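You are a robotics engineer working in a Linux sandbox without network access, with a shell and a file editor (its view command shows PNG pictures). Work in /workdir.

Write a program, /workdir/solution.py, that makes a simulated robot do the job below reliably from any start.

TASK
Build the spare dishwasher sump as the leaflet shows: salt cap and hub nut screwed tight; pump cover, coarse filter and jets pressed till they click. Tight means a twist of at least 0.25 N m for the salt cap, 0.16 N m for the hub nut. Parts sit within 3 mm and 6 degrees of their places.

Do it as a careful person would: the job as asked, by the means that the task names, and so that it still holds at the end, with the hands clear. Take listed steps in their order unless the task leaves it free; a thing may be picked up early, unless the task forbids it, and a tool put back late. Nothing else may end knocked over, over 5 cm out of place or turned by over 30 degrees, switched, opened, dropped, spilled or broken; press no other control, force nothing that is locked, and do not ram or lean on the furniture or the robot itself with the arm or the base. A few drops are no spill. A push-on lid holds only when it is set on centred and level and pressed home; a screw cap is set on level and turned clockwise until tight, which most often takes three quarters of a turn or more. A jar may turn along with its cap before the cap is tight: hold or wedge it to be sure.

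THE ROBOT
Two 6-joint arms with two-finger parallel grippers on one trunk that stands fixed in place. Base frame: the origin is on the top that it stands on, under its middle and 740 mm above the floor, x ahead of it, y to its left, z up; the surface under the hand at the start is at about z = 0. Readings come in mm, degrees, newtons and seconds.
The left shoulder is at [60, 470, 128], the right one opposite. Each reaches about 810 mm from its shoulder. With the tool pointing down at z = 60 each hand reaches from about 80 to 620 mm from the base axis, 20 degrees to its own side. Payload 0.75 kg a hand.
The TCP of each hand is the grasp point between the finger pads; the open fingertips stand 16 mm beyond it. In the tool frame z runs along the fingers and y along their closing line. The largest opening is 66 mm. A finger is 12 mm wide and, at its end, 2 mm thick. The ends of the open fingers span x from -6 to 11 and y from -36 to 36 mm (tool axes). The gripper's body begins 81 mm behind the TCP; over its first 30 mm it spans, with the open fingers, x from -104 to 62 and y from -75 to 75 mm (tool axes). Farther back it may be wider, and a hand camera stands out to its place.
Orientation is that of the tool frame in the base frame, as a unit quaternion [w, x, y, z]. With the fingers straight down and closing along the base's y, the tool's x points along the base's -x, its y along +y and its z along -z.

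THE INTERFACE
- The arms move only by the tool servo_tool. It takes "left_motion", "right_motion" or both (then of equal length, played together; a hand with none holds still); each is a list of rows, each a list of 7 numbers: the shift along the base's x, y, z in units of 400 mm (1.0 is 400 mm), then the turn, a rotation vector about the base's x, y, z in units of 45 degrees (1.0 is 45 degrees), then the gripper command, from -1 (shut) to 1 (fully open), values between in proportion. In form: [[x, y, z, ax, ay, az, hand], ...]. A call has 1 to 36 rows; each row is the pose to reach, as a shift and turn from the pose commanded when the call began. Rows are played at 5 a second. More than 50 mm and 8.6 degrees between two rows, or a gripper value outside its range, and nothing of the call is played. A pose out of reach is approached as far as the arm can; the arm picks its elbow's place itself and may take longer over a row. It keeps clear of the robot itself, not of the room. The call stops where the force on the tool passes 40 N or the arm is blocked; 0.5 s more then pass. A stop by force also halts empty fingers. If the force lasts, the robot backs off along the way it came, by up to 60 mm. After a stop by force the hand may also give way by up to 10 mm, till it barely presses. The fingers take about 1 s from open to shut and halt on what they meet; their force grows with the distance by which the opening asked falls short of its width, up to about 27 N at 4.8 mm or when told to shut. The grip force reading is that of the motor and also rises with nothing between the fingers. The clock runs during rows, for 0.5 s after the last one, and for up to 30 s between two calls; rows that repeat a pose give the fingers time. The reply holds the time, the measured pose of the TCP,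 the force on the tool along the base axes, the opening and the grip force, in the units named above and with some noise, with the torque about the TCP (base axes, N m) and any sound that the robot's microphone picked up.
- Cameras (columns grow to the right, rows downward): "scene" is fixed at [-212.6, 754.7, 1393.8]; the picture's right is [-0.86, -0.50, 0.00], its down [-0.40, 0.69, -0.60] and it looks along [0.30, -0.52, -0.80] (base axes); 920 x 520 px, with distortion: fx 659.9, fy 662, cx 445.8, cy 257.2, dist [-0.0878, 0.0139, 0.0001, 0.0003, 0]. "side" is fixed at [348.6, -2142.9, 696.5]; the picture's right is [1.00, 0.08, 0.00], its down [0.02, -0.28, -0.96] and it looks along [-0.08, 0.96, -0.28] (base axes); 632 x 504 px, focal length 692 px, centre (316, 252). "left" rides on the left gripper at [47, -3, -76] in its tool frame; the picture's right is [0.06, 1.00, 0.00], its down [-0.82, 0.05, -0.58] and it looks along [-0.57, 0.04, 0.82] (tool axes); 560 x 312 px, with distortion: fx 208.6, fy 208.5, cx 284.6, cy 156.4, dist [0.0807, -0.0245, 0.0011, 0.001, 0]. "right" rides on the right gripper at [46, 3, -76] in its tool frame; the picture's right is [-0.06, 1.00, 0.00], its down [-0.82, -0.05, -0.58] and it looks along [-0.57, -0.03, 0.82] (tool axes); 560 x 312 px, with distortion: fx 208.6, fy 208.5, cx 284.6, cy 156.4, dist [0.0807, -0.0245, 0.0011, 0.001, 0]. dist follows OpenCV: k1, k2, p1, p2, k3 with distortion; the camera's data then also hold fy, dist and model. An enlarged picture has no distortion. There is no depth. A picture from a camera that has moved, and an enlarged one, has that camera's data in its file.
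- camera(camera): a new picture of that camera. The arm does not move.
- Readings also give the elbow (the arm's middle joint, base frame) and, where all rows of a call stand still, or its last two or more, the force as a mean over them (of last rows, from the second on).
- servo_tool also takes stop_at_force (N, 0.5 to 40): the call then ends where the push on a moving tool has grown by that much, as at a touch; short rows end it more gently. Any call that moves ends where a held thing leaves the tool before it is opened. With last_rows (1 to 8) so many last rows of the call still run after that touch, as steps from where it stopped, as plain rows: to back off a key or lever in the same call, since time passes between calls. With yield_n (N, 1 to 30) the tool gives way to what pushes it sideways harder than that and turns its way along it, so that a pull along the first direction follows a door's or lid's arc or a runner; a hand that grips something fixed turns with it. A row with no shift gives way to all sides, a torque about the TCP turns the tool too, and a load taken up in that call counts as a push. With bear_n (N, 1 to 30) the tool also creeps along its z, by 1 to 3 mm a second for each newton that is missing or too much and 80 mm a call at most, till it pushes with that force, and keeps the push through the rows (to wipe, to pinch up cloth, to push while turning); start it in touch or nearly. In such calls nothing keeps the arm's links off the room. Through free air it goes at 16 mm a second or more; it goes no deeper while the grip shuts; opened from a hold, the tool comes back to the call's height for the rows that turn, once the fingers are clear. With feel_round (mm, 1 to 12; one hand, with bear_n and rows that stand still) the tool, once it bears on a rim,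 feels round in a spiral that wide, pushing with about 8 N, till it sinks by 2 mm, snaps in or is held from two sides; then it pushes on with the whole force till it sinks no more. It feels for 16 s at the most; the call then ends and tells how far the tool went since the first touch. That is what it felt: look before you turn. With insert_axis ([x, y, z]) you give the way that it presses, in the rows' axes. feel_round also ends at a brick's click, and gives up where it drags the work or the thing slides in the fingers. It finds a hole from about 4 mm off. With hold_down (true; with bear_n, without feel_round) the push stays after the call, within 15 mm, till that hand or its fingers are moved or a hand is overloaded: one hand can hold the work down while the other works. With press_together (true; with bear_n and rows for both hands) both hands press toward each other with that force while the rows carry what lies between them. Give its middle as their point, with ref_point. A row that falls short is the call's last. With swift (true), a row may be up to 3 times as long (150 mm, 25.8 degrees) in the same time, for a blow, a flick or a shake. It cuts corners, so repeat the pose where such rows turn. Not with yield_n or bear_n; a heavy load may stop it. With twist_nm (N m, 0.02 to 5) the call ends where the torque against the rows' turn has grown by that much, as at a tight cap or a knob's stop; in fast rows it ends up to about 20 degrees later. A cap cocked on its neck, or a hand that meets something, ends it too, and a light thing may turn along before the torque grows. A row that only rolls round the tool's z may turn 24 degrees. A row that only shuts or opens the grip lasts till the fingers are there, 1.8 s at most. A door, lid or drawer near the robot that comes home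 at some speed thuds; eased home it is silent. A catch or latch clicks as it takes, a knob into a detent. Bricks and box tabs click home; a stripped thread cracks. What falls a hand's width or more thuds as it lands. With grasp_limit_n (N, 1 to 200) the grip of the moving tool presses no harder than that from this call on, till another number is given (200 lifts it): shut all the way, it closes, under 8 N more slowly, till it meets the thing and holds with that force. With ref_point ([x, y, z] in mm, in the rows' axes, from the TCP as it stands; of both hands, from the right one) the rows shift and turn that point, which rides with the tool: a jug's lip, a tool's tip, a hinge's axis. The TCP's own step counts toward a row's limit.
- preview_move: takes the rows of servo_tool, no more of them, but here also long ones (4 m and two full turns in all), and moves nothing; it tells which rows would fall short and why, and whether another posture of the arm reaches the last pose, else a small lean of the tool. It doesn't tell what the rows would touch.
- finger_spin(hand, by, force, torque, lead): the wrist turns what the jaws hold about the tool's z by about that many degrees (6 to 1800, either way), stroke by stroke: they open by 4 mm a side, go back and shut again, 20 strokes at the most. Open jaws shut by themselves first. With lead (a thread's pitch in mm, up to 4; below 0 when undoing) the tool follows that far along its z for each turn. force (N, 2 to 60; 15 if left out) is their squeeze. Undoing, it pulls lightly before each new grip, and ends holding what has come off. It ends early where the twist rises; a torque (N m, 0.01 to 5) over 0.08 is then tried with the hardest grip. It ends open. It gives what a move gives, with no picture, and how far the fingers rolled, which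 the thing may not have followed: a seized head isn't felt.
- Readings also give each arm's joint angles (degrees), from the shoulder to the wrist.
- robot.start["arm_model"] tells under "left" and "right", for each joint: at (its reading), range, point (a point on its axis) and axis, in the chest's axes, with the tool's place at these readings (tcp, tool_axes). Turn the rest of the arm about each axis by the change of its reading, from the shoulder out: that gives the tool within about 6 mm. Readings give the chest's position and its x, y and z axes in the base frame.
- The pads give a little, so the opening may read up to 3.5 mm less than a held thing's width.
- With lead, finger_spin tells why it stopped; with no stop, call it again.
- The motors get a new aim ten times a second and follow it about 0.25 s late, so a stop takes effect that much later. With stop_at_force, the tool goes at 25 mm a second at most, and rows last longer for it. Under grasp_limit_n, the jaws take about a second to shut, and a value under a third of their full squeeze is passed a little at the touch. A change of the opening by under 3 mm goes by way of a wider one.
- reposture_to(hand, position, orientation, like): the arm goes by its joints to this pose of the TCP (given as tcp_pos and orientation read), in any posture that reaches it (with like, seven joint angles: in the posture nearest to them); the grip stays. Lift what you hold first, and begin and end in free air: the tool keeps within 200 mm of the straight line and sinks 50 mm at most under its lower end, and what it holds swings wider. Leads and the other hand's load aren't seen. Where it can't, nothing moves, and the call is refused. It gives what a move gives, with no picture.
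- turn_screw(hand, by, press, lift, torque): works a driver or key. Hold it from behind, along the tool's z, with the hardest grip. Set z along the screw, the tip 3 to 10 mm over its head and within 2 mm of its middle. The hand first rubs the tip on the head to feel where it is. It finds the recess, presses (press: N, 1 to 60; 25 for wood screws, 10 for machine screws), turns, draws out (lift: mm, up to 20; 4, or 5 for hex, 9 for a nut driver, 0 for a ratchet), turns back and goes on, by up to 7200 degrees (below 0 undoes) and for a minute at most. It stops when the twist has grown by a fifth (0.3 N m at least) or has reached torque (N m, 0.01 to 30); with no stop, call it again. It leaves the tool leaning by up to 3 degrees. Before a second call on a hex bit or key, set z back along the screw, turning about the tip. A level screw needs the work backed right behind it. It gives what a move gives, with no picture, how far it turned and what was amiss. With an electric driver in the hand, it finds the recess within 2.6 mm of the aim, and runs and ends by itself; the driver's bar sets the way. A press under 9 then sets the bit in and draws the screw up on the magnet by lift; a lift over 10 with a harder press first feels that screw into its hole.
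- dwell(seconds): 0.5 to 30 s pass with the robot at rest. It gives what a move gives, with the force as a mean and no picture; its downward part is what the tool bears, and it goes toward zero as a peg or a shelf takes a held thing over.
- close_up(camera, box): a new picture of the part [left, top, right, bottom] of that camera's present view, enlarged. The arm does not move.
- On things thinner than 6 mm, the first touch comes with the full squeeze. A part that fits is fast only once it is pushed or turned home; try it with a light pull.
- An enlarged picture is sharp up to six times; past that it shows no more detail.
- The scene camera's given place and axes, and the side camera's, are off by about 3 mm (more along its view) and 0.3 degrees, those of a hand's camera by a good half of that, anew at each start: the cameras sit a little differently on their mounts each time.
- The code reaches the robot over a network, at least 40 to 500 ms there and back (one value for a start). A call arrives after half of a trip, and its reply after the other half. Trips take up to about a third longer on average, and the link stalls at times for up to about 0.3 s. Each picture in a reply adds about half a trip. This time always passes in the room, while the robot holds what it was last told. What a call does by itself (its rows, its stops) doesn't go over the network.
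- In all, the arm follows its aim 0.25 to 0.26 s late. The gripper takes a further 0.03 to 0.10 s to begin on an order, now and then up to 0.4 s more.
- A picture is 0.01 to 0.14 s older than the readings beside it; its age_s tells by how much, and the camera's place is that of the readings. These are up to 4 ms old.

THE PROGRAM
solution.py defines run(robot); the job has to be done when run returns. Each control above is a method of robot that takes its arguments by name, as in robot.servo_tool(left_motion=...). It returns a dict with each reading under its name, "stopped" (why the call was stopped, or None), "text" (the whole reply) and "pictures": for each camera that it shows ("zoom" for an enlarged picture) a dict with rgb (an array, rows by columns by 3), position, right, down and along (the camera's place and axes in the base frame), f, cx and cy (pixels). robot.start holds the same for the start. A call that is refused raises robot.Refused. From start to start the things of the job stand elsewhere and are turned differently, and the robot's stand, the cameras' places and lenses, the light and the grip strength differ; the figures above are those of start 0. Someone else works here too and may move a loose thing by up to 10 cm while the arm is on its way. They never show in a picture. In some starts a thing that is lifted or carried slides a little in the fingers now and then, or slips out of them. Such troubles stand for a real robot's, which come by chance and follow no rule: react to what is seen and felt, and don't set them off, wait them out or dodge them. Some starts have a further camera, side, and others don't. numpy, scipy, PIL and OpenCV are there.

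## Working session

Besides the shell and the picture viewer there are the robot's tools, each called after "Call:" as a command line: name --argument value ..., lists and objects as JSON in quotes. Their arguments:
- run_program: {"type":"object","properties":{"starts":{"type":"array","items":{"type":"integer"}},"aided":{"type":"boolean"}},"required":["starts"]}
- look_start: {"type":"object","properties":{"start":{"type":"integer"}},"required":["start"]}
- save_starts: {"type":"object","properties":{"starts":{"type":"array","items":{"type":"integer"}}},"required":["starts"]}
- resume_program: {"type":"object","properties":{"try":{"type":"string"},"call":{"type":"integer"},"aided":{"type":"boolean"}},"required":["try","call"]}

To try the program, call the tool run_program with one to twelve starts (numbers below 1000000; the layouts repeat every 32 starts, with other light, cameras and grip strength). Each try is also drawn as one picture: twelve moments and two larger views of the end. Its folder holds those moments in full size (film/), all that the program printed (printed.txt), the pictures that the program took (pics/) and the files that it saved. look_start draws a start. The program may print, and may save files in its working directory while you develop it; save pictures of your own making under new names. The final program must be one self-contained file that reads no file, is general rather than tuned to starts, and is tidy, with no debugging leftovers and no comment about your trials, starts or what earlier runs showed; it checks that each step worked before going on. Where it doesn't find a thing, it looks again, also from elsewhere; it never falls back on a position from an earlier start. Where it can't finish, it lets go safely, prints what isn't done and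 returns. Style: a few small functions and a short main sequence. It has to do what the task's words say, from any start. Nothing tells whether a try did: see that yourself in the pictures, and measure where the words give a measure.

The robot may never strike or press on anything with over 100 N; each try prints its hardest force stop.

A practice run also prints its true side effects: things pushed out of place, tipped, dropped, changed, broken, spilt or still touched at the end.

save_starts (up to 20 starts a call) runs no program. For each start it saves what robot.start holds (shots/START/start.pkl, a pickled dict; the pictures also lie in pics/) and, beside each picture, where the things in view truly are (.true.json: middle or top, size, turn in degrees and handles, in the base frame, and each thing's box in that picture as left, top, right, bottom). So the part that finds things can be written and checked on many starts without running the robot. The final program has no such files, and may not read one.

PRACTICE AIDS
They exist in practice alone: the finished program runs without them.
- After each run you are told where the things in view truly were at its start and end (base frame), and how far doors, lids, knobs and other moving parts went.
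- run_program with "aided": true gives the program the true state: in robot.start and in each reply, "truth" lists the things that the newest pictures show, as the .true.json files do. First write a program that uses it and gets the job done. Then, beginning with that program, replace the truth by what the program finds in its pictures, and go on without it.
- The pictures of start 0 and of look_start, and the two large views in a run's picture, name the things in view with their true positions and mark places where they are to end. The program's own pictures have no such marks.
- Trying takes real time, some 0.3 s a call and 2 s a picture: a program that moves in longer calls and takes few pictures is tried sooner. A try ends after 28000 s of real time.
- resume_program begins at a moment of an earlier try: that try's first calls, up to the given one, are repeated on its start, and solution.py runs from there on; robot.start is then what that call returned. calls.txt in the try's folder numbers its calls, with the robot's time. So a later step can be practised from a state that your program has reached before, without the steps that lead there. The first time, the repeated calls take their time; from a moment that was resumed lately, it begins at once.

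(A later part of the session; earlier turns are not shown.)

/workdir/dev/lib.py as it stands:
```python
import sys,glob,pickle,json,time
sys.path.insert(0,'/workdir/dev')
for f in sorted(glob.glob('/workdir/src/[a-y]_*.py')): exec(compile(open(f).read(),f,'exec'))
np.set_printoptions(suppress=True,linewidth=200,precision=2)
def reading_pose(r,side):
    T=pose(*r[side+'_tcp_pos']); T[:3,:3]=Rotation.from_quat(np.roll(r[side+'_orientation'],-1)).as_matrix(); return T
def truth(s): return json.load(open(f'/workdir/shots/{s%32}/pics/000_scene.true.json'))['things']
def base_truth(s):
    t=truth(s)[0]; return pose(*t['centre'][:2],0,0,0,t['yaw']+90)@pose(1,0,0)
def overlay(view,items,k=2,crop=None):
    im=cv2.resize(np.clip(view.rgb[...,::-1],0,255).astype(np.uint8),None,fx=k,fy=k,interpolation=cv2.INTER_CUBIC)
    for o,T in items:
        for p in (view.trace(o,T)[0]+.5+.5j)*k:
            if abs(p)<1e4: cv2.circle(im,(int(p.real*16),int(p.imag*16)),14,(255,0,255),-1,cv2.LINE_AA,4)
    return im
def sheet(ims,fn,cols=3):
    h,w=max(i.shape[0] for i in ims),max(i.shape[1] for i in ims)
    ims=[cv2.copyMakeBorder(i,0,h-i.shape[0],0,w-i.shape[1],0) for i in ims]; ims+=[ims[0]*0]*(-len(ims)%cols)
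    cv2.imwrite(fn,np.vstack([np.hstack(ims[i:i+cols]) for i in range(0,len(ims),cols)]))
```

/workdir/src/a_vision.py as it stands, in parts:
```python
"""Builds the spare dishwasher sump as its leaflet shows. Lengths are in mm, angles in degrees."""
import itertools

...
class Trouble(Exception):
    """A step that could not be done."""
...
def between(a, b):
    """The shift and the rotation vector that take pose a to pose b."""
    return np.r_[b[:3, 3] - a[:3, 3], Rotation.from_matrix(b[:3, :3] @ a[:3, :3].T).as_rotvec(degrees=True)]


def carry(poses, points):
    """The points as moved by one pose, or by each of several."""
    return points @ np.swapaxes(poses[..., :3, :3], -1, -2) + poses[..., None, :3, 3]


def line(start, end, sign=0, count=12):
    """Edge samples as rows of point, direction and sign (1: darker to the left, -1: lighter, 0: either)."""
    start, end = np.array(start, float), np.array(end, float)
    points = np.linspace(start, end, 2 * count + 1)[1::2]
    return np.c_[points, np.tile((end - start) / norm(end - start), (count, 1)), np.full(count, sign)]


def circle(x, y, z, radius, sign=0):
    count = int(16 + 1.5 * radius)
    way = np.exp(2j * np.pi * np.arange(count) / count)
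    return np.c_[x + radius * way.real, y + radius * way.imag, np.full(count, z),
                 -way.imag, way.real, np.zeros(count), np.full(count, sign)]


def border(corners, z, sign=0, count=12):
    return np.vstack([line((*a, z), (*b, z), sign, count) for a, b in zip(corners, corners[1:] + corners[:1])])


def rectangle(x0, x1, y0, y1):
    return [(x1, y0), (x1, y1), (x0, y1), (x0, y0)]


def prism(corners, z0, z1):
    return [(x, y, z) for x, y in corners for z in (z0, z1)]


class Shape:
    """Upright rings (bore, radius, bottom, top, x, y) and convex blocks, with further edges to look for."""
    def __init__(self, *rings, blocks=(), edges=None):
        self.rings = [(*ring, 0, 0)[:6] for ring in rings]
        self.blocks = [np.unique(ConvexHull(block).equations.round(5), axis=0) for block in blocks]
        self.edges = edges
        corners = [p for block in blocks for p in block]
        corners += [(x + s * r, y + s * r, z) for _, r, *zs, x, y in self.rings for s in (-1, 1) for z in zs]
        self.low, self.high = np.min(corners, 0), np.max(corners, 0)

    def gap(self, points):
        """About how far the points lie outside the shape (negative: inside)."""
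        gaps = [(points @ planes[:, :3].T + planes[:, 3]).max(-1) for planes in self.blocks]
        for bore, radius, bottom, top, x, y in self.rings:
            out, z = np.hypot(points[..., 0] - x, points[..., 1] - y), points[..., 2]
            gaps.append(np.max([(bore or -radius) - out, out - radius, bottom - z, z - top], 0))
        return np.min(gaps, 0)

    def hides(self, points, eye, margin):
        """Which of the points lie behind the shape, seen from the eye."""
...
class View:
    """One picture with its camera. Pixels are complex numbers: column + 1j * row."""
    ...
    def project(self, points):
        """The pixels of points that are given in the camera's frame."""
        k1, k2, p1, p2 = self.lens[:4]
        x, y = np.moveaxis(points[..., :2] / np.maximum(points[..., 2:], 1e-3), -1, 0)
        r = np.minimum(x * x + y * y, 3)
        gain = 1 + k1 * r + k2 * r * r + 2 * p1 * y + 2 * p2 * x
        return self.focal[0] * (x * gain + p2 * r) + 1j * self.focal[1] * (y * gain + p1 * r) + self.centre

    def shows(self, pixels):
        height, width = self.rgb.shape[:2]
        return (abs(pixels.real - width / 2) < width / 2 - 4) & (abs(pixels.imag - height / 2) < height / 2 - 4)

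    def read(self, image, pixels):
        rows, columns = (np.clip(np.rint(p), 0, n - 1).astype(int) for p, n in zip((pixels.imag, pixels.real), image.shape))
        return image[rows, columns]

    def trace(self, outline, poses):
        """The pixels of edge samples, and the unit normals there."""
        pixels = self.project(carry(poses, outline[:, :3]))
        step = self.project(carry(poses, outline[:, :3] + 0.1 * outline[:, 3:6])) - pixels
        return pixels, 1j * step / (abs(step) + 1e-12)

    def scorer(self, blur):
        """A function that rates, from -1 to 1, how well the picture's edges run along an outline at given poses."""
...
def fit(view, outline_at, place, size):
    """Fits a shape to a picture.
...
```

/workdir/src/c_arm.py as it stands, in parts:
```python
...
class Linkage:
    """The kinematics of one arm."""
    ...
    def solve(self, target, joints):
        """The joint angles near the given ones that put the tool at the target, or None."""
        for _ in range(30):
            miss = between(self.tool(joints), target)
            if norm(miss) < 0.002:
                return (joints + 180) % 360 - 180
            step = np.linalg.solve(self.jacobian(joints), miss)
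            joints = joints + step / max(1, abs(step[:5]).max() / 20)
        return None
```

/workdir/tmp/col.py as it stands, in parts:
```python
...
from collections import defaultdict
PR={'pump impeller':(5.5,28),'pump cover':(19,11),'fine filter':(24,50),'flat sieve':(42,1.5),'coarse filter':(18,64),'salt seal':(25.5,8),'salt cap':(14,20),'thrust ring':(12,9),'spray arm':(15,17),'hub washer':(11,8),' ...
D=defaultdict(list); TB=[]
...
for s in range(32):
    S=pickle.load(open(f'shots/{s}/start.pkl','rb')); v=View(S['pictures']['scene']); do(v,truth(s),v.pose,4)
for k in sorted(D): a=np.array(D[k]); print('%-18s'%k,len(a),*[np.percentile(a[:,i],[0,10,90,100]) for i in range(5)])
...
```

```bash
cd /workdir; python - <<'E'
import re
s=open('src/a_vision.py').read()
s=s.replace('''def line(start''','''def raised(place, height):
    return pose(0, 0, height) @ place


def downward(point, yaw, lean=0):
    """A tool pose with the fingers down; a lean tips them toward the side of the hand's camera."""
    return pose(*point, 0, 0, yaw) @ pose(ry=180 + lean)


def line(start''')
s=s.replace('''        self.low, self.high = np.min(corners, 0), np.max(corners, 0)
''','''        self.low, self.high = np.min(corners, 0), np.max(corners, 0)
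        self.cloud = np.vstack([np.linspace(a, b, 9) for block in blocks for a, b in itertools.combinations(block, 2)]
                               + [circle(x, y, z, r)[::2, :3] for _, r, *zs, x, y in self.rings for z in zs])
''')
s+='''

class Camera:
    """A camera of the robot. Its views carry the best known pose."""

    def __init__(self, robot, name):
        self.robot, self.name, self.whole = robot, name, View(robot.start["pictures"][name])

    def eye(self):
        return self.whole.pose

    def shoot(self, points=None):
        """A new picture: the whole one, or the part that holds the given points, enlarged."""
        if points is None:
            return View(self.robot.camera(camera=self.name)["pictures"][self.name])
        pixels = self.whole.project(carry(inv(self.eye()), points))
        size = np.array(self.whole.rgb.shape[1::-1])
        corners = np.clip(np.c_[pixels.real, pixels.imag], 0, size)
        half = size * np.clip((np.ptp(corners, axis=0) / size).max(), 1 / 6, 0.95) / 2
        middle = np.clip((corners.min(0) + corners.max(0)) / 2, half, size - half)
        box = np.r_[middle - half, middle + half].tolist()
        return View(self.robot.close_up(camera=self.name, box=box)["pictures"]["zoom"])
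'''
open('src/a_vision.py','w').write(s)
E
cat > src/b_models.py <<'E'


# ---------------------------------------------------------------- the parts

PUMP, FILTER, NECK = (-46, -75), (-20, 85), (44, -95)      # on the base, from its spindle
PEGS = -120, -85, -50, 50, 85, 120                          # along the spray arm
BLADE = [(11, -135), (17, 0), (11, 135), (-11, 135), (-17, 0), (-11, -135)]

# Colours, relative to the table's: the ranges of hue, saturation and value.
ANY = -99, 999
WHITE, GREY, DARK = (ANY, (0, 0.28), (0.95, 9)), (ANY, (0, 0.35), ANY), (ANY, (0, 0.35), (0, 0.82))
RED, ORANGE, YELLOW = ((-20, 10), (0.25, 1), ANY), ((8, 33), (0.35, 1), ANY), ((32, 60), (0.28, 1), ANY)
GREEN, BLUE = ((115, 175), (0.28, 1), ANY), ((198, 240), (0.35, 1), ANY)


def deck_edges(eye):
    """The base's dark rim, its two wells and its label."""
    outer = border(rectangle(-85, 85, -145, 145), 42, 1, 24)
    foot, top = (border(rectangle(-79, 79, -139, 139), z, -1, 24) for z in (40, 42))
    far = [np.cross(rows[:, 3:6], eye - rows[:, :3])[:, 2] > 0 for rows in (outer, foot)]
    return np.vstack([outer[far[0]], foot[far[1]], top[~far[1]], circle(*PUMP, 40, 21.5, 1),
                      circle(*FILTER, 40, 26.8, 1), border(rectangle(44, 70, 45, 105), 40, -1, 6)])


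class Thing:
    """A part. It lies on the table or rides on a carrier: the base, the spray arm or a hand.

    Its colour shows on the circle face (radius, height). It is gripped where it is hold[0] wide, with the
    fingertips at the height hold[1].
    """

    def __init__(self, name, shape, colour, face, hold=None):
        self.name, self.shape, self.colour, self.hold = name, shape, colour, hold
        self.face = circle(0, 0, face[1], face[0])[::3, :3]
        self.round = not shape.blocks
        self.carrier = self.local = None
        self.fitted = False

    @property
    def pose(self):
        return self.carrier.pose @ self.local if self.carrier else self.local

    def put(self, place, carrier=None):
        self.carrier, self.local = carrier, inv(carrier.pose) @ place if carrier else place


def kit():
    """The base and its parts, the large ones first."""
    base = Shape((0, 15, 40, 81.5), (0, 7, 40, 118), (0, 5, 40, 132), (18, 22, 40, 61.5, *NECK),
                 blocks=[prism(rectangle(-85, 85, -145, 145), 0, 40)], edges=deck_edges)
    spray = Shape((8, 22, 0, 17), *[(0, 4, 14, 24, 0, y) for y in PEGS], blocks=[prism(BLADE, 0, 14)],
                  edges=lambda eye: np.vstack([border(BLADE, z) for z in (0, 14)]))
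    jet = Shape((1.7, 8, 0, 16))
    return [
        Thing("base", base, DARK, (11, 70)),
        Thing("spray arm", spray, GREY, (15, 17), (44, 4)),
        Thing("flat sieve", Shape((27, 52, 0, 1.5), (27, 30, 0, 16)), GREY, (42, 1.5), (60, 5)),
        Thing("salt cap", Shape((0, 28, 0, 18.5), (0, 26.5, 0, 20)), GREEN, (16, 20), (56, 6)),
        Thing("salt seal", Shape((23, 28, 0, 8)), RED, (25.5, 7), (56, 2)),
        Thing("pump cover", Shape((0, 20.5, 0, 8), (0, 25, 8, 11), (0, 11, 11, 27)), YELLOW, (18, 11), (22, 14)),
        Thing("fine filter", Shape((22, 26, 0, 50)), WHITE, (24, 49), (52, 36)),
        Thing("coarse filter", Shape((0, 21.5, 0, 46), (16, 26, 46, 49), (16, 20, 49, 64)), DARK, (18, 60), (40, 52)),
        Thing("pump impeller", Shape((3.5, 18, 0, 2), (3.5, 7.5, 0, 28)), WHITE, (5.5, 28), (15, 19)),
        Thing("hub nut", Shape((0, 16, 0, 18), (0, 14, 0, 20)), DARK, (9, 20), (32, 6)),
        Thing("thrust ring", Shape((8, 16, 0, 9)), YELLOW, (12, 9), (32, 2)),
        Thing("hub washer", Shape((7.5, 14, 0, 8)), WHITE, (11, 8), (28, 2)),
        *[Thing("blue jet", jet, BLUE, (4.5, 15), (16, 5)) for _ in range(4)],
        *[Thing("orange jet", jet, ORANGE, (4.5, 15), (16, 5)) for _ in range(2)]]


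def hand_shape(gap):
    """The gripper, in its tool frame, with the fingers that far apart."""
    sections = (16, -2.2, 8, 2), (-24, -9, 24, 17), (-76, -31, 34, 28)
    fingers = [[(x, side * (gap / 2 + y), z) for z, *xs, thick in sections for x in xs for y in (0, thick)]
               for side in (-1, 1)]
    body = [prism(rectangle(-20, 20, -80, 80), -105, -76), prism(rectangle(20, 64, -22, 22), -95, -68),
            prism(rectangle(-116, 40, -26, 26), -145, -95)]
    return Shape(blocks=fingers + body)


def finger_edges(gap):
    """The fingers' outline as the hand's camera sees it."""
    corners = (13.5, 6.1, -6.1), (8, 0.3, 15.9), (8, 0, 15.9), (-2.2, 0, 15.9), (-9, 0, -24.1)
    return np.vstack([line(*[(x, side * (gap / 2 + y), z) for x, y, z in corners[first:first + 2]], side, count)
                      for side in (-1, 1) for first, count in ((0, 10), (2, 8), (3, 16))])
E
python - <<'E'
s=open('/workdir/src/c_arm.py').read()
s+='''

class Arm(Camera):
    """One arm with its gripper and its camera. Poses are true ones: the readings, corrected by what was seen."""

    # The errors of the readings: of the arm's stand, of its joints, and of the camera's mount.
    DOUBT = np.array([9, 9, 3, 0.2, 0.2, 0.8, 1.2, 0.4, 0.4, 3.5, 3.5, 3.5, 2, 2, 2.5, 0.2, 0.2, 0.2])
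    DRIFT = np.array([0.4, 0.4, 0.1, 0, 0, 0.1, 0.02, 0.02, 0.02, 0.06, 0.06, 0.06, 0, 0, 0, 0, 0, 0])
    FRICTION = np.array([0.17, 0.6, 0.52, 0.2, 0.25, 0.2])     # how far a sliding joint trails its command
    CREEP = 30                                                  # rows in which a sticking joint creeps up to it

    def __init__(self, robot, side):
        super().__init__(robot, side)
        self.linkage = Linkage(robot.start, side)
        self.shoulder = self.linkage.points[1]
        self.joints = np.array(robot.start[side + "_joint angles"])[self.linkage.used]
        self.error, self.doubt, self.opening = np.zeros(18), np.diag(self.DOUBT), 66
        self.note(robot.start)
        self.mount = inv(self.linkage.tool(self.joints)) @ self.whole.pose

    def note(self, reply):
        reading = pose(*reply[self.name + "_tcp_pos"])
        reading[:3, :3] = Rotation.from_quat(np.roll(reply[self.name + "_orientation"], -1)).as_matrix()
        joints = self.linkage.solve(reading, np.array(reply[self.name + "_joint angles"])[self.linkage.used])
        self.joints = self.joints if joints is None else joints
        self.gap, self.force = reply[self.name + "_finger_gap"], np.array(reply[self.name + "_force"])
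        self.reply = reply

    @property
    def pose(self):
        return pose(*self.error[:6]) @ self.linkage.tool(self.joints + self.error[6:12])

    @property
    def shape(self):
        return hand_shape(round(self.gap))

    def eye(self, joints=None, error=None):
        joints, error = self.joints if joints is None else joints, self.error if error is None else error
        return pose(*error[:6]) @ self.linkage.tool(joints + error[6:12]) @ pose(*error[12:]) @ self.mount

    def shoot(self, points=None):
        view = super().shoot(points)
        self.joints = self.linkage.solve(view.pose @ inv(self.mount), self.joints)
        view.pose = self.eye()
        return view

    def learn(self, view, outline_at, place):
        """Corrects the readings by a shape in the newest view; place(errors) is its pose in the camera's frame."""
        doubt = np.linalg.cholesky(self.doubt @ self.doubt.T + np.diag(self.DRIFT ** 2))
        z, rest, quality = fit(view, lambda z: outline_at(self.error + doubt @ z), lambda z: place(self.error + doubt @ z), 18)
        if quality > 0.4:
            self.error, self.doubt = self.error + doubt @ z, doubt @ rest
            view.pose = self.eye()
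        return quality > 0.4

    def joints_for(self, target, near=None):
        """The joint readings for a true tool pose, or None where it is out of reach."""
        offsets = self.error[6:12]
        joints = self.linkage.solve(inv(pose(*self.error[:6])) @ target, (self.joints if near is None else near) + offsets)
        if joints is None or (np.diff(np.insert(self.linkage.limits, 1, joints - offsets, axis=1)) < 3).any():
            return None
        return joints - offsets

    def play(self, poses, **options):
        """Plays tool poses, as the readings give them, from where the tool stands."""
        start = self.linkage.tool(self.joints)
        rows = [[*between(start, p) / [400, 400, 400, 45, 45, 45], self.opening / 33 - 1] for p in poses]
        self.note(self.robot.servo_tool(**{self.name + "_motion": np.array(rows).tolist()}, **options))

    def go(self, target, rows=3, step=35, **options):
        """Moves the tool along a straight line, with each joint's command led by as much as its friction holds it back."""
        end = self.joints_for(target)
        if end is None:
            raise Trouble(f"the {self.name} hand cannot reach {target[:3, 3].round()}")
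        tool, start = self.linkage.tool, self.joints
        swept = [tool(q) for q in np.linspace(start, end, 9)]
        turn = 8 * max(norm(between(a, b)[3:]) for a, b in zip(swept, swept[1:]))
        count = int(max(rows - 1, norm(between(swept[0], swept[-1])[:3]) / step, turn / 6.5)) + 1
        path = [start]
        for q, point in zip(np.linspace(start, end, count + 1)[1:23], np.linspace(swept[0][:, 3], swept[-1][:, 3], count + 1)[1:]):
            solved = self.linkage.solve(np.c_[tool(q)[:, :3], point], q)
            path.append(q if solved is None else solved)
        leads = np.clip(self.CREEP * np.diff(path, axis=0), -self.FRICTION, self.FRICTION)
        self.play([tool(q) for q in [*(path[1:] + leads), path[-1] + leads[-1], path[-1]]], **options)
        if count >= len(path) and not self.reply["stopped"]:
            self.go(target, rows, step, **options)

    def settle(self, target, within=0.3):
        """Goes to the target and corrects until the tool is there."""
        for _ in range(8):
            miss = between(self.pose, target)
            if norm(miss * [1, 1, 0.6, 0.6, 0.6, 0.3]) < within:
                break
            self.go(target, rows=5)

    def grip(self, opening, **options):
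        self.opening = float(np.clip(opening, 0, 66))
        self.play([self.linkage.tool(self.joints)] * 2, **options)
'''
open('/workdir/src/c_arm.py','w').write(s)
s=open('/workdir/src/b_models.py').read()
s=s.replace('def hand_shape','@functools.cache\ndef hand_shape'); open('/workdir/src/b_models.py','w').write(s)
s=open('/workdir/src/a_vision.py').read()
s=s.replace('import itertools','import functools\nimport itertools'); open('/workdir/src/a_vision.py','w').write(s)
E
cat > src/d_look.py <<'E'


# ---------------------------------------------------------------- finding and measuring things

class Bench:
    """The robot and all that it knows of the things in front of it."""

    def __init__(self, robot):
        self.robot, self.scene = robot, Camera(robot, "scene")
        self.arms = [Arm(robot, "right"), Arm(robot, "left")]
        self.things = kit()
        self.base = self.things[0]

    def named(self, name):
        return [thing for thing in self.things if thing.name == name]

    def others(self, *without):
        return [other for other in self.things + self.arms if other not in without and other.pose is not None]

    def visible(self, thing, place, view, eye):
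        """The edges of the thing, at that place, that nothing hides in a view from the eye."""
        rows = thing.shape.outline((inv(place) @ eye)[:3, 3])
        rows = rows[view.shows(view.project(carry(inv(eye) @ place, rows[:, :3])))]
        for other in self.others(thing):
            frame = inv(other.pose) @ (view.pose @ inv(eye) if other in self.arms else np.eye(4))
            margin = -0.7 if other is thing.carrier else 1.5
            rows = rows[~other.shape.hides(carry(frame @ place, rows[:, :3]), (frame @ eye)[:3, 3], margin)]
        return rows

    def measure(self, thing, view, guess, spread):
        """The thing's pose near the guess, given the spread of each of its six numbers, and how well it fits."""
        spread = np.diag(spread)[:, np.array(spread) > 0]
        seen = inv(view.pose) @ guess
        z, _, quality = fit(view, lambda z: self.visible(thing, guess @ pose(*spread @ z), view, view.pose),
                            lambda z: seen @ pose(*spread @ z), spread.shape[1])
        return guess @ pose(*spread @ z), quality

    def calibrate(self, arm, view):
        """Corrects the arm's readings by the base in its newest view."""
        base = self.base
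        return arm.learn(view, lambda error: self.visible(base, base.pose, view, arm.eye(error=error)),
                         lambda error: inv(arm.eye(error=error)) @ base.pose)

    def search(self, thing, view, count=1):
        """The places where the view shows things like this one, standing on the table or on the base, with their fit."""
        spots = np.mgrid[30:660:3, -520:400:3, 0:1].reshape(3, -1).T.astype(float)
        if self.base.pose is not None and thing is not self.base:
            spots[self.base.shape.gap(carry(inv(self.base.pose), spots + [0, 0, 30])) < 0, 2] = 40
        places = np.tile(np.eye(4), (len(spots), 1, 1))
        places[:, :3, 3] = spots
        camera = inv(view.pose)
        middles = view.project(carry(camera, spots))
        places, middles = places[view.shows(middles)], middles[view.shows(middles)]
        if not len(places):
            return []
        table = np.median(view.read(view.rgb, middles), 0)
        places = places[coloured(thing, view, camera @ places, table) > 0.5]
        outline, score = thing.shape.outline(np.array([0, 0, 1e4])), view.scorer(2 * view.focal[0] / norm(view.pose[:3, 3] - spots.mean(0)) + 0.5)
        core = outline if thing.round else outline[norm(outline[:, :2], axis=1) < 23]
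        places = best_places(score, core, camera, places, 300)
        if not thing.round:
            turns = np.array([pose(rz=yaw) for yaw in range(0, 360, 3)])
            places = best_places(score, outline[::len(outline) // 150 + 1], camera, (places[:, None] @ turns).reshape(-1, 4, 4), 300)
        found = []
        for _ in range(count + 3):
            for other in self.others(*self.named(thing.name)):
                places = places[other.shape.gap(carry(inv(other.pose), places[:, :3, 3] + [0, 0, 5])) > 2]
            if len(places):
                place, quality = self.measure(thing, view, places[0], (2.5, 2.5, 0, 0, 0, 0 if thing.round else 2))
                if quality > 0.35 and coloured(thing, view, camera @ place, table) > 0.5:
                    found.append((quality, place))
                places = places[norm(places[:, :3, 3] - places[0, :3, 3], axis=1) > 12]
        return found


def coloured(thing, view, poses, table):
    """The share of the thing's face, at these poses in the camera's frame, that has its colour."""
    hsv = cv2.cvtColor(view.rgb / np.float32(table + 1), cv2.COLOR_RGB2HSV)
    hsv[..., 0] = (hsv[..., 0] + 60) % 360 - 60
    low, high = np.transpose(thing.colour)
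    return view.read(((hsv >= low) & (hsv <= high)).all(2), view.project(carry(poses, thing.face))).mean(-1)


def best_places(score, outline, camera, places, count):
    scores = [score(outline, camera @ chunk) for chunk in np.array_split(places, len(places) // 1000 + 1)]
    return places[np.argsort(-np.concatenate(scores))[:count]]
E
cat > tmp/s1.py <<'E'
import sys; sys.path.insert(0,'dev')
from lib import *
class R: pass
for s in eval(sys.argv[1]):
    r=R(); r.start=pickle.load(open(f'shots/{s}/start.pkl','rb')); b=Bench(r); v=b.scene.whole; T=truth(s); out=[]; t0=time.time()
    for name in dict.fromkeys(t.name for t in b.things):
        th=b.named(name); f=sorted(b.search(th[0],v,len(th)),key=lambda x:-x[0])
        tr=[base_truth(s)[:2,3]] if name=='base' else [t['centre'][:2] for t in T if t['name']==name]
        for t,(q,p) in zip(th,f): t.put(p)
        if tr: out.append(name.split()[-1][:5]+' '+','.join('%.0f:%.0f'%(q*100,min(norm(p[:2,3]-c) for c in tr)) for q,p in f))
    print(s,'%.0fs'%(time.time()-t0),' | '.join(out),flush=True)
E
python tmp/s1.py "[0,9,12,24]"
```

```text
0 21s base 71:1 | arm 49:1 | sieve 72:2,71:1,65:152,56:112 | cap 82:3,81:2,80:2,79:2 | seal 82:3,82:2,78:3 | cover 75:2,74:3,73:3,72:2 | filte 64:302,63:1 | filte 73:378,50:297,41:312 | impel 38:123 | nut 72:2,65:324,43:208 | ring 65:2,62:3 | washe 61:132,46:57 | jet 55:14,49:10,48:3,46:2,41:14,41:7,38:13
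9 18s base 73:7,73:7 | arm 50:7 | sieve 81:6,61:187,51:251,38:625 | cap 86:9,86:10,85:9,85:9 | seal 90:10 | cover 79:8,79:8,78:8 | filte 67:6,57:319 | filte 72:454,50:124 | impel 46:671 | nut 73:6,66:314,59:275 | ring 85:8,45:616 | washe 87:8,61:131,57:135,55:102 | jet 57:9,57:8,54:8,42:18,39:18
12 19s base 72:14,72:14 | arm 60:14 | sieve 84:17,62:201,57:149,47:388 | cap 79:14,79:14,78:14,78:14 | seal 92:15 | cover 78:12,78:13,78:13,77:12 | filte 75:16,56:301 | filte 76:586,56:73 | impel 44:569 | nut 75:16,59:250,58:285,50:277 | ring 90:13 | washe 94:14,74:105,60:144,58:110 | jet 73:14,70:13,69:14,68:14,59:13
24 20s base  | arm  | sieve 53:8,42:275,41:547,36:564 | cap 79:6,79:6,53:22,51:26 | seal 80:6,68:11 | cover 77:7,77:8,77:8 | filte 54:6,53:295,52:6,51:298 | filte 55:455,36:511 | impel 49:91,42:170 | nut 51:34,42:300 | ring 65:6,42:11 | washe 52:138,44:96,36:62 | jet 56:7,54:8,53:7,37:18,36:17
```

```bash
cd /workdir; df -h . | tail -1; python - <<'E'
s=open('/workdir/src/d_look.py').read()
a=s.index('        found = []\n        for _ in range(count + 3)'); b=s.index('def coloured')
s=s[:a]+'''        for other in self.others():
            if other.fitted:
                places = places[other.shape.gap(carry(inv(other.pose), places[:, :3, 3] + [0, 0, 5])) > 2]
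        found = []
        for _ in range(3 + len(self.named(thing.name))):
            if len(places):
                place, quality = self.measure(thing, view, places[0], (2.5, 2.5, 0, 0, 0, 0 if thing.round else 2))
                if quality > 0.35 and coloured(thing, view, camera @ place, table) > 0.5:
                    found.append((quality, place))
                places = places[norm(places[:, :3, 3] - place[:3, 3], axis=1) > 6 + thing.shape.high[0]]
        return sorted(found, key=lambda sighting: -sighting[0])

    def overviews(self):
        """Enlarged pictures of the table from the scene camera."""
        return [self.scene.shoot(np.array(prism(rectangle(60, 580, y - 150, y + 150), 0, 40))) for y in (-80, -320, 140)]

    def survey(self, views):
        """Notes where the loose parts seem to lie: the clearest sightings first, and one part at each place."""
        loose = [thing for thing in self.things if thing.pose is None]
        kinds = {thing.name: thing for thing in loose}.values()
        sightings = [(*found, thing.name) for thing in kinds for view in views for found in self.search(thing, view)]
        for _, place, name in sorted(sightings, key=lambda sighting: -sighting[0]):
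            free = [thing for thing in loose if thing.name == name and thing.pose is None]
            if free and all(distance(free[0].shape, place, other.shape, other.pose) > 0
                            for other in loose if other.pose is not None):
                free[0].put(place)


def gaps(shape, place, other, other_place):
    """How far the edge points of two shapes lie from the other shape."""
    relative = inv(other_place) @ place
    return np.r_[other.gap(carry(relative, shape.cloud)), shape.gap(carry(inv(relative), other.cloud))]


def distance(shape, place, other, other_place):
    return gaps(shape, place, other, other_place).min()


'''+s[b:]
s=s.replace('def search(self, thing, view, count=1)','def search(self, thing, view)')
s=s.replace('''        self.base = self.things[0]
''','''        self.base, self.leaflet = self.things[0], Thing("leaflet", Shape(blocks=[[(x, y, z) for x, z in ((0, 0), (146, 260), (200, 0)) for y in (-210, 210)]]), GREY, (1, 1))
        self.leaflet.put(pose(497, -95))
        self.things.append(self.leaflet)
        self.base.fitted = self.leaflet.fitted = True
''')
s=s.replace('''        for other in self.others():
            if other.fitted:
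                places =''','''        for other in self.things:
            if other.fitted and other.pose is not None:
                places =''')
open('/workdir/src/d_look.py','w').write(s)
E
cat > src/e_move.py <<'E'


# ---------------------------------------------------------------- getting about

def surroundings(bench, arm, tool, gap, without=()):
    """How far the hand at that pose, and what it holds, lie from the other things, point by point."""
    load = [thing for thing in bench.things if thing.carrier is arm]
    movers = [(hand_shape(round(gap)), tool)] + [(thing.shape, tool @ thing.local) for thing in load]
    near = [other for other in bench.others(*bench.arms, *load, *without)
            if other.shape.gap(carry(inv(other.pose), tool[None, :3, 3]))[0] < 220]
    return np.concatenate([[99], *(gaps(*mover, other.shape, other.pose) for mover in movers for other in near)])


def awkwardness(bench, arm, tool, rise, gap, without=()):
    """A cost for coming down to a pose from that far above: crowded places and a stretched arm cost more."""
    joints = [arm.joints_for(raised(tool, height)) for height in (0, rise)]
    if any(q is None for q in joints):
        return np.inf
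    crowding = sum((np.maximum(0, 14 - surroundings(bench, arm, raised(tool, height), gap, without)) ** 3).sum() for height in (0, rise / 2))
    return crowding / 1000 + max(0, 50 - joints[1][2]) ** 2 / 20 + abs(joints[0][5]) / 100


def travel(bench, arm, target):
    """Takes the hand up, across and down to the target, as low as keeps it clear of everything."""
    def room(tool):
        return surroundings(bench, arm, tool, arm.gap).min()

    def above(place, height):
        place = raised(place, height - place[2, 3])
        inward = (arm.shoulder - place[:3, 3]) * [1, 1, 0]
        choices = (pose(*share * inward) @ place for share in np.arange(0, 0.3, 0.03))
        return next((p for p in choices if (q := arm.joints_for(p)) is not None and q[2] > 25), None)

    needed = min(20, room(arm.pose) - 2, room(target) - 2)
    for height in np.arange(max(arm.pose[2, 3], target[2, 3]), 340, 15):
        stops = [arm.pose, above(arm.pose, height), above(target, height), target]
        if all(p is not None and arm.joints_for(p) is not None for p in stops):
            legs = (p for a, b in zip(stops, stops[1:]) for p in arm.way(a, b, 15))
            if all(room(p) > needed for p in legs):
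                for stop in stops[1:]:
                    if norm(between(arm.pose, stop)) > 3:
                        arm.go(stop)
                return
    raise Trouble(f"the {arm.name} hand has no free way to {target[:3, 3].round()}")


def park(bench, arm):
    travel(bench, arm, downward(arm.shoulder * [1, 0.9, 0] + [230, 0, 270], 0))


def tune(bench, arm):
    """Finds the errors of the arm's readings: from its fingers, and from the base as seen in several postures."""
    middle = bench.base.pose[:3, 3]
    inward = (arm.shoulder - middle) * [1, 1, 0]
    reach = norm(inward)
    facing = np.degrees(np.arctan2(-inward[1], -inward[0]))
    seen = 0
    for out, height, yaw, lean in (440, 230, 0, 0), (470, 200, 70, 0), (470, 200, -70, 0), (380, 170, 0, -15):
        spot = middle + inward * max(1 - out / reach, out < 400 and 0.3) + [0, 0, height]
        travel(bench, arm, downward(spot, facing + yaw, lean))
        view = arm.shoot()
        arm.learn(view, lambda error: finger_edges(arm.gap), lambda error: inv(pose(*error[12:]) @ arm.mount))
        seen += bench.calibrate(arm, view)
    if seen < 3:
        raise Trouble(f"the {arm.name} hand's camera does not see the base")
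E
python - <<'E'
s=open('/workdir/src/c_arm.py').read()
a=s.index('    def go(self'); b=s.index('    def settle(')
s=s[:a]+'''    def way(self, start, end, step):
        """The poses along a straight line; the tool turns the way its joints allow."""
        ends = [self.joints_for(p, limited=False) for p in (start, end)]
        if ends[1] is None:
            raise Trouble(f"the {self.name} hand cannot reach {end[:3, 3].round()}")
        ends[0] = self.joints if ends[0] is None else ends[0]
        swept = [self.tool(q) for q in np.linspace(*ends, 9)]
        turn = 8 * max(norm(between(a, b)[3:]) for a, b in zip(swept, swept[1:]))
        count = int(max(norm(between(start, end)[:3]) / step, turn / 6.5)) + 1
        points = np.linspace(start[:, 3], end[:, 3], count + 1)
        return [np.c_[self.tool(q)[:, :3], point] for q, point in zip(np.linspace(*ends, count + 1), points)][1:]

    def go(self, target, rows=3, **options):
        """Moves the tool in a straight line. Each joint's command leads by as much as its friction holds it back."""
        way = self.way(self.pose, target, min(35, norm(between(self.pose, target)[:3]) / (rows - 0.5) + 1e-6))
        path = [self.joints]
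        for waypoint in way[:22]:
            joints = self.joints_for(waypoint, path[-1], limited=False)
            path.append(path[-1] if joints is None else joints)
        leads = np.clip(self.CREEP * np.diff(path, axis=0), -self.FRICTION, self.FRICTION)
        self.play([*(path[1:] + leads), path[-1] + leads[-1], path[-1]], **options)
        if len(way) > 22 and not self.reply["stopped"]:
            self.go(target, rows, **options)

'''+s[b:]
s=s.replace('''    @property
    def pose(self):
        return pose(*self.error[:6]) @ self.linkage.tool(self.joints + self.error[6:12])
''','''    def tool(self, joints, error=None):
        error = self.error if error is None else error
        return pose(*error[:6]) @ self.linkage.tool(joints + error[6:12])

    @property
    def pose(self):
        return self.tool(self.joints)
''')
s=s.replace('''    def eye(self, joints=None, error=None):
        joints, error = self.joints if joints is None else joints, self.error if error is None else error
        return pose(*error[:6]) @ self.linkage.tool(joints + error[6:12]) @ pose(*error[12:]) @ self.mount
''','''    def eye(self, error=None):
        error = self.error if error is None else error
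        return self.tool(self.joints, error) @ pose(*error[12:]) @ self.mount
''')
a=s.index('    def joints_for('); b=s.index('    def way(')
s=s[:a]+'''    def joints_for(self, target, near=None, limited=True):
        """The joint readings for a true tool pose, or None where it is out of reach."""
        offsets, (low, high) = self.error[6:12], self.linkage.limits.T
        joints = self.linkage.solve(inv(pose(*self.error[:6])) @ target, (self.joints if near is None else near) + offsets)
        if joints is None:
            return None
        joints = (joints - offsets + 180) % 360 - 180
        return joints if not limited or ((joints > low + 6) & (joints < high - 6)).all() else None

    def play(self, path, **options):
        """Plays rows of joint readings, as shifts and turns from where the tool stands."""
        start = self.linkage.tool(self.joints)
        rows = [[*between(start, self.linkage.tool(q)) / [400, 400, 400, 45, 45, 45], self.opening / 33 - 1] for q in path]
        self.note(self.robot.servo_tool(**{self.name + "_motion": np.array(rows).tolist()}, **options))

'''+s[b:]
s=s.replace('self.play([self.linkage.tool(self.joints)] * 2, **options)','self.play([self.joints] * 2, **options)')
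s=s.replace('return (joints + 180) % 360 - 180\n            step','return joints\n            step')
open('/workdir/src/c_arm.py','w').write(s)
E
cat > dev/rec.py <<'E'


# ======== development harness (not part of the final program) ========
import pickle, base64, traceback, time, os, zlib
np.set_printoptions(suppress=True, linewidth=200, precision=2)
LOG=[]; DEV={'n':0,'bench':None,'k':0,'fits':[]}
def state_of(b):
    idx=lambda c: None if c is None else (b.things+b.arms).index(c)
    return dict(arms=[{k:getattr(a,k) for k in('error','doubt','opening','joints','gap','force')} for a in b.arms],
                things=[(t.local,idx(t.carrier),t.fitted) for t in b.things])
def restore(b,st):
    for a,d in zip(b.arms,st['arms']): a.__dict__.update(d)
    for t,(l,c,f) in zip(b.things,st['things']): t.local,t.carrier,t.fitted=l,None if c is None else (b.things+b.arms)[c],f
class Rec:
    def __init__(s,robot): s.r=robot; s.start=robot.start; s.Refused=robot.Refused
    def __getattr__(s,name):
        def call(**kw):
            st=state_of(DEV['bench']) if DEV['bench'] else None
            rep=getattr(s.r,name)(**kw); DEV['n']+=1
            LOG.append(dict(n=DEV['n'],name=name,kw=kw,before=st,stack=[f.name for f in traceback.extract_stack()[-8:-1]],r={k:v for k,v in rep.items() if k!='pictures'}))
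            if rep.get('stopped'): say('STOPPED',rep['stopped'])
            return rep
        return call
TXT=[]
def say(*a): TXT.append('[%d] '%DEV['n']+' '.join(str(x) for x in a))
_fit=fit
def fit(view,outline_at,place,size):
    z,r,q=_fit(view,outline_at,place,size); who=traceback.extract_stack()[-3].name
    if who!='search':
        o=outline_at(z); DEV['k']+=1
        DEV['fits'].append(dict(n=DEV['n'],who=who,q=q,z=z,T=place(z),T0=place(0*z),count=len(o),cam=view.pose))
        if DEV.get('draw',True):
            im=cv2.resize(np.clip(view.rgb[...,::-1],0,255).astype(np.uint8),None,fx=1.5,fy=1.5,interpolation=cv2.INTER_CUBIC)
            if len(o):
                for p in (view.trace(o,place(z))[0]+.5+.5j)*1.5:
                    if abs(p)<1e4: cv2.circle(im,(int(p.real*16),int(p.imag*16)),14,(255,0,255),-1,cv2.LINE_AA,4)
            cv2.putText(im,'%d %s q%.2f n%d'%(DEV['n'],who,q,len(o)),(5,20),0,.7,(0,255,255),2)
            cv2.imwrite('fit_%04d_%03d.jpg'%(DEV['n'],DEV['k']),im)
    return z,r,q
def run(robot):
    rec=Rec(robot); t0=time.process_time()
    if RESUME:
        start,st,DEV['n']=pickle.loads(zlib.decompress(base64.b64decode(RESUME)))
        for p in start['pictures'].values(): p['rgb']=np.zeros(p['rgb'],np.uint8)
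        rec.start=start
    b=DEV['bench']=Bench(rec)
    if RESUME: restore(b,st)
    try: test(b)
    except Exception: e=traceback.format_exc(); say(e); print(e[-600:])
    st0={k:v for k,v in rec.start.items() if k!='pictures'}; st0['pictures']={k:{**p,'rgb':p['rgb'].shape} for k,p in rec.start['pictures'].items()}
    pickle.dump(dict(start=st0,log=LOG,fits=DEV['fits'],end=state_of(b),n=DEV['n']),open('log.pkl','wb')); open('say.txt','w').write('\n'.join(TXT)+'\n')
    print('calls',DEV['n'],'cpu %.0f'%(time.process_time()-t0))
E
cat > mk.py <<'E'
"""mk.py [test.py [run_dir call]] -> solution.py"""
import sys,glob,pickle,base64,zlib
core=''.join(open(f).read() for f in sorted(glob.glob('/workdir/src/[a-z]_*.py')))
if len(sys.argv)>1:
    res=None
    if len(sys.argv)>2:
        D=pickle.load(open(glob.glob(f'/workdir/runs/{sys.argv[2]}*/log.pkl')[0],'rb')); n=int(sys.argv[3])
        st=next((l['before'] for l in D['log'] if l['n']==n+1),D['end'])
        res=base64.b64encode(zlib.compress(pickle.dumps((D['start'],st,n)))).decode()
    core+=open('/workdir/dev/rec.py').read()+f'\nRESUME={res!r}\n'+open(sys.argv[1]).read()
compile(core,'solution.py','exec'); open('/workdir/solution.py','w').write(core)
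E
mkdir -p tests; cat > tests/shapes.py <<'E'
def prepare(b):
    for a in b.arms: park(b,a)
    views=b.overviews()
    b.base.put(max((f for v in views for f in b.search(b.base,v)),key=lambda f:f[0])[1])
    b.survey(views)
    for t in b.things: say(t.name, None if t.pose is None else t.pose[:3,3])
def test(b):
    prepare(b)
    for a in b.arms:
        tune(b,a); say(a.error)
        seen=set()
        for t in b.things[1:-1]:
            if t.pose is None or t.name in seen or (t.pose[1,3]>20)!=(a.name=='left'): continue
            seen.add(t.name); p=t.pose[:3,3]
            for yaws,lean in((range(-180,0,30),0),(range(0,180,30),-25),(range(-180,180,30),15)):
                z=max(t.shape.high[2]+40,70); c=[downward([*p[:2],0],y,lean)@pose(0,0,-z) for y in yaws]
                cost=[awkwardness(b,a,x,10,66) for x in c]
                if min(cost)>40: continue
                try: travel(b,a,c[int(np.argmin(cost))])
                except Trouble as e: say(e); continue
                v=a.shoot(carry(t.pose,np.array(prism(rectangle(t.shape.low[0]-6,t.shape.high[0]+6,t.shape.low[1]-6,t.shape.high[1]+6),0,t.shape.high[2]))))
                P,q=b.measure(t,v,t.pose,(3,3,1,0,0,0 if t.round else 2)); say('PART',t.name,P[:3,3],'%.2f'%q)
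                if q>.4: t.put(raised(P,-P[2,3]))
        if a.name=='right':
            for name,xy,z,r in(('pump',PUMP,30,28),('neck',NECK,52,30),('spindle',(0,0),112,26),('filter',FILTER,30,33)):
                for yaw,lean in((30,0),(-60,-25 if name!='pump' else 10)):
                    p=carry(b.base.pose,np.array([[*xy,z]]))[0]; c=downward(p,yaw+(60 if name=='filter' else 0),lean-15*(name=='filter'))@pose(0,0,-65)
                    try: travel(b,a,c)
                    except Trouble as e: say(e); continue
                    b.calibrate(a,a.shoot()); b.calibrate(a,a.shoot(p+np.array(prism(rectangle(-r,r,-r,r),-10,10))*.8)); say('BASE',name)
                    for k in range(2):
                        tg=pose(*np.random.default_rng(DEV['n']).normal(size=3)*[3,3,1])@a.pose; n=DEV['n']; a.settle(tg); say('settle',DEV['n']-n,between(a.pose,tg))
        park(b,a)
E
cat > dev/mock.py <<'E'
"""kinematic mock: catches crashes; pictures are crops of the start pictures"""
import sys,pickle,os,numpy as np,cv2
sys.path.insert(0,'/workdir'); os.makedirs('/workdir/tmp/mock',exist_ok=True); os.chdir('/workdir/tmp/mock')
import solution as S
from solution import *
class Robot:
    class Refused(Exception): pass
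    def __init__(s,k):
        s.start=pickle.load(open(f'/workdir/shots/{k}/start.pkl','rb')); s.r={k:v for k,v in s.start.items()}; s.a={d:Arm(s,d) for d in('left','right')}
    def servo_tool(s,**kw):
        for d,a in s.a.items():
            if d+'_motion' in kw:
                R=np.array(kw[d+'_motion']); assert len(R)<=36; T0=a.linkage.tool(a.joints); last=T0
                for r in R:
                    T=pose(0,0,0,*r[3:6]*45)@T0; T[:3,3]=T0[:3,3]+r[:3]*400; e=between(last,T); assert norm(e[:3])<50 and norm(e[3:])<8.6,e
                    a.joints=a.linkage.solve(T,a.joints); last=T
                q=np.zeros(7); q[a.linkage.used]=a.joints
                s.r.update({d+'_tcp_pos':T[:3,3],d+'_orientation':np.roll(Rotation.from_matrix(T[:3,:3]).as_quat(),1),d+'_joint angles':q,d+'_finger_gap':33*(R[-1,6]+1)})
        return dict(s.r)
    def camera(s,camera):
        p=dict(s.start['pictures'][camera])
        if camera in s.a: a=s.a[camera]; T=a.eye(); p.update(right=T[:3,0],down=T[:3,1],along=T[:3,2],position=T[:3,3])
        return dict(pictures={camera:p},text='')
    def close_up(s,camera,box): return dict(pictures={'zoom':s.camera(camera)['pictures'][camera]},text='')
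_l=Arm.learn
Arm.learn=lambda *a:True
S.run(Robot(int(sys.argv[1]))); print(open('say.txt').read()[-2500:])
E
python mk.py tests/shapes.py && time python dev/mock.py 12
```

```text
/dev/vda        252G  2.7G   79G   4% /
calls 191 cpu 72
.  ] 0.00
[36] PART salt cap [ 528.21 -359.81    0.  ] 0.00
[40] PART salt cap [ 528.21 -359.81    0.  ] 0.00
[44] PART salt seal [ 436.33 -314.41    0.  ] 0.00
[47] PART salt seal [ 436.33 -314.41    0.  ] 0.00
[50] PART salt seal [ 436.33 -314.41    0.  ] 0.00
[52] PART pump cover [ 205.74 -345.03    0.  ] 0.00
[55] PART pump cover [ 205.74 -345.03    0.  ] 0.00
[58] PART pump cover [ 205.74 -345.03    0.  ] 0.00
[60] PART pump impeller [ 436.94 -313.97    0.  ] 0.00
[63] PART pump impeller [ 436.94 -313.97    0.  ] 0.00
[66] PART pump impeller [ 436.94 -313.97    0.  ] 0.00
[68] PART thrust ring [ 305.17 -275.98    0.  ] 0.00
[71] PART thrust ring [ 305.17 -275.98    0.  ] 0.00
[74] PART thrust ring [ 305.17 -275.98    0.  ] 0.00
[78] PART hub washer [ 363.19 -278.78    0.  ] 0.00
[81] PART hub washer [ 363.19 -278.78    0.  ] 0.00
[84] PART hub washer [ 363.19 -278.78    0.  ] 0.00
[86] PART blue jet [ 452.38 -397.23    0.  ] 0.00
[89] PART blue jet [ 452.38 -397.23    0.  ] 0.00
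[92] PART blue jet [ 452.38 -397.23    0.  ] 0.00
[94] PART orange jet [ 408.92 -385.28    0.  ] 0.00
[97] PART orange jet [ 408.92 -385.28    0.  ] 0.00
[100] PART orange jet [ 408.92 -385.28    0.  ] 0.00
[104] BASE pump
[105] settle 1 [ 0.  0.  0. -0.  0.  0.]
[106] settle 1 [ 0.  0.  0. -0. -0. -0.]
[109] BASE pump
[110] settle 1 [0. 0. 0. 0. 0. 0.]
[111] settle 1 [ 0.  0. -0.  0.  0.  0.]
[115] BASE neck
[116] settle 1 [ 0.  0. -0. -0.  0. -0.]
[117] settle 1 [ 0.  0.  0.  0. -0. -0.]
[121] BASE neck
[122] settle 1 [ 0.  0.  0. -0. -0. -0.]
[123] settle 1 [ 0.  0. -0. -0. -0. -0.]
[127] BASE spindle
[128] settle 1 [ 0.  0.  0. -0.  0.  0.]
[129] settle 1 [ 0.  0.  0. -0.  0. -0.]
[133] BASE spindle
[134] settle 1 [ 0.  0.  0.  0. -0.  0.]
[135] settle 1 [ 0.  0.  0.  0. -0.  0.]
[140] BASE filter
[141] settle 1 [ 0.  0.  0.  0.  0. -0.]
[142] settle 1 [ 0.  0.  0. -0.  0. -0.]
[146] BASE filter
[147] settle 1 [-0.  0. -0. -0.  0. -0.]
[148] settle 1 [ 0.  0.  0.  0.  0. -0.]
[161] [0. 0. 0. 0. 0. 0. 0. 0. 0. 0. 0. 0. 0. 0. 0. 0. 0. 0.]
[164] PART flat sieve [335.35 225.51   0.  ] 0.00
[167] PART flat sieve [335.35 225.51   0.  ] 0.00
[170] PART flat sieve [335.35 225.51   0.  ] 0.00
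[173] PART fine filter [212.18 162.07   0.  ] 0.00
[176] PART fine filter [212.18 162.07   0.  ] 0.00
[180] PART fine filter [212.18 162.07   0.  ] 0.00
[183] PART hub nut [374.38 124.36   0.  ] 0.00
[186] PART hub nut [374.38 124.36   0.  ] 0.00
[189] PART hub nut [374.38 124.36   0.  ] 0.00

real	1m8.090s
user	1m10.710s
sys	0m1.483s
```

```bash
cd /workdir; python - <<'E'
s=open('/workdir/src/d_look.py').read()
s=s.replace('''            if free and all(distance(free[0].shape, place, other.shape, other.pose) > 0
                            for other in loose if other.pose is not None):
''','''            if free and not any(overlap(free[0], place, other) for other in loose if other.pose is not None):
''')
a=s.index('def distance('); b=s.index('def coloured')
s=s[:a]+'''def overlap(thing, place, other):
    return (norm((place - other.pose)[:2, 3]) < max(thing.shape.high[0], other.shape.high[0])
            or gaps(thing.shape, place, other.shape, other.pose).min() < -2)


'''+s[b:]
open('/workdir/src/d_look.py','w').write(s)
E
python mk.py tests/shapes.py
```

```text
(no output)
```

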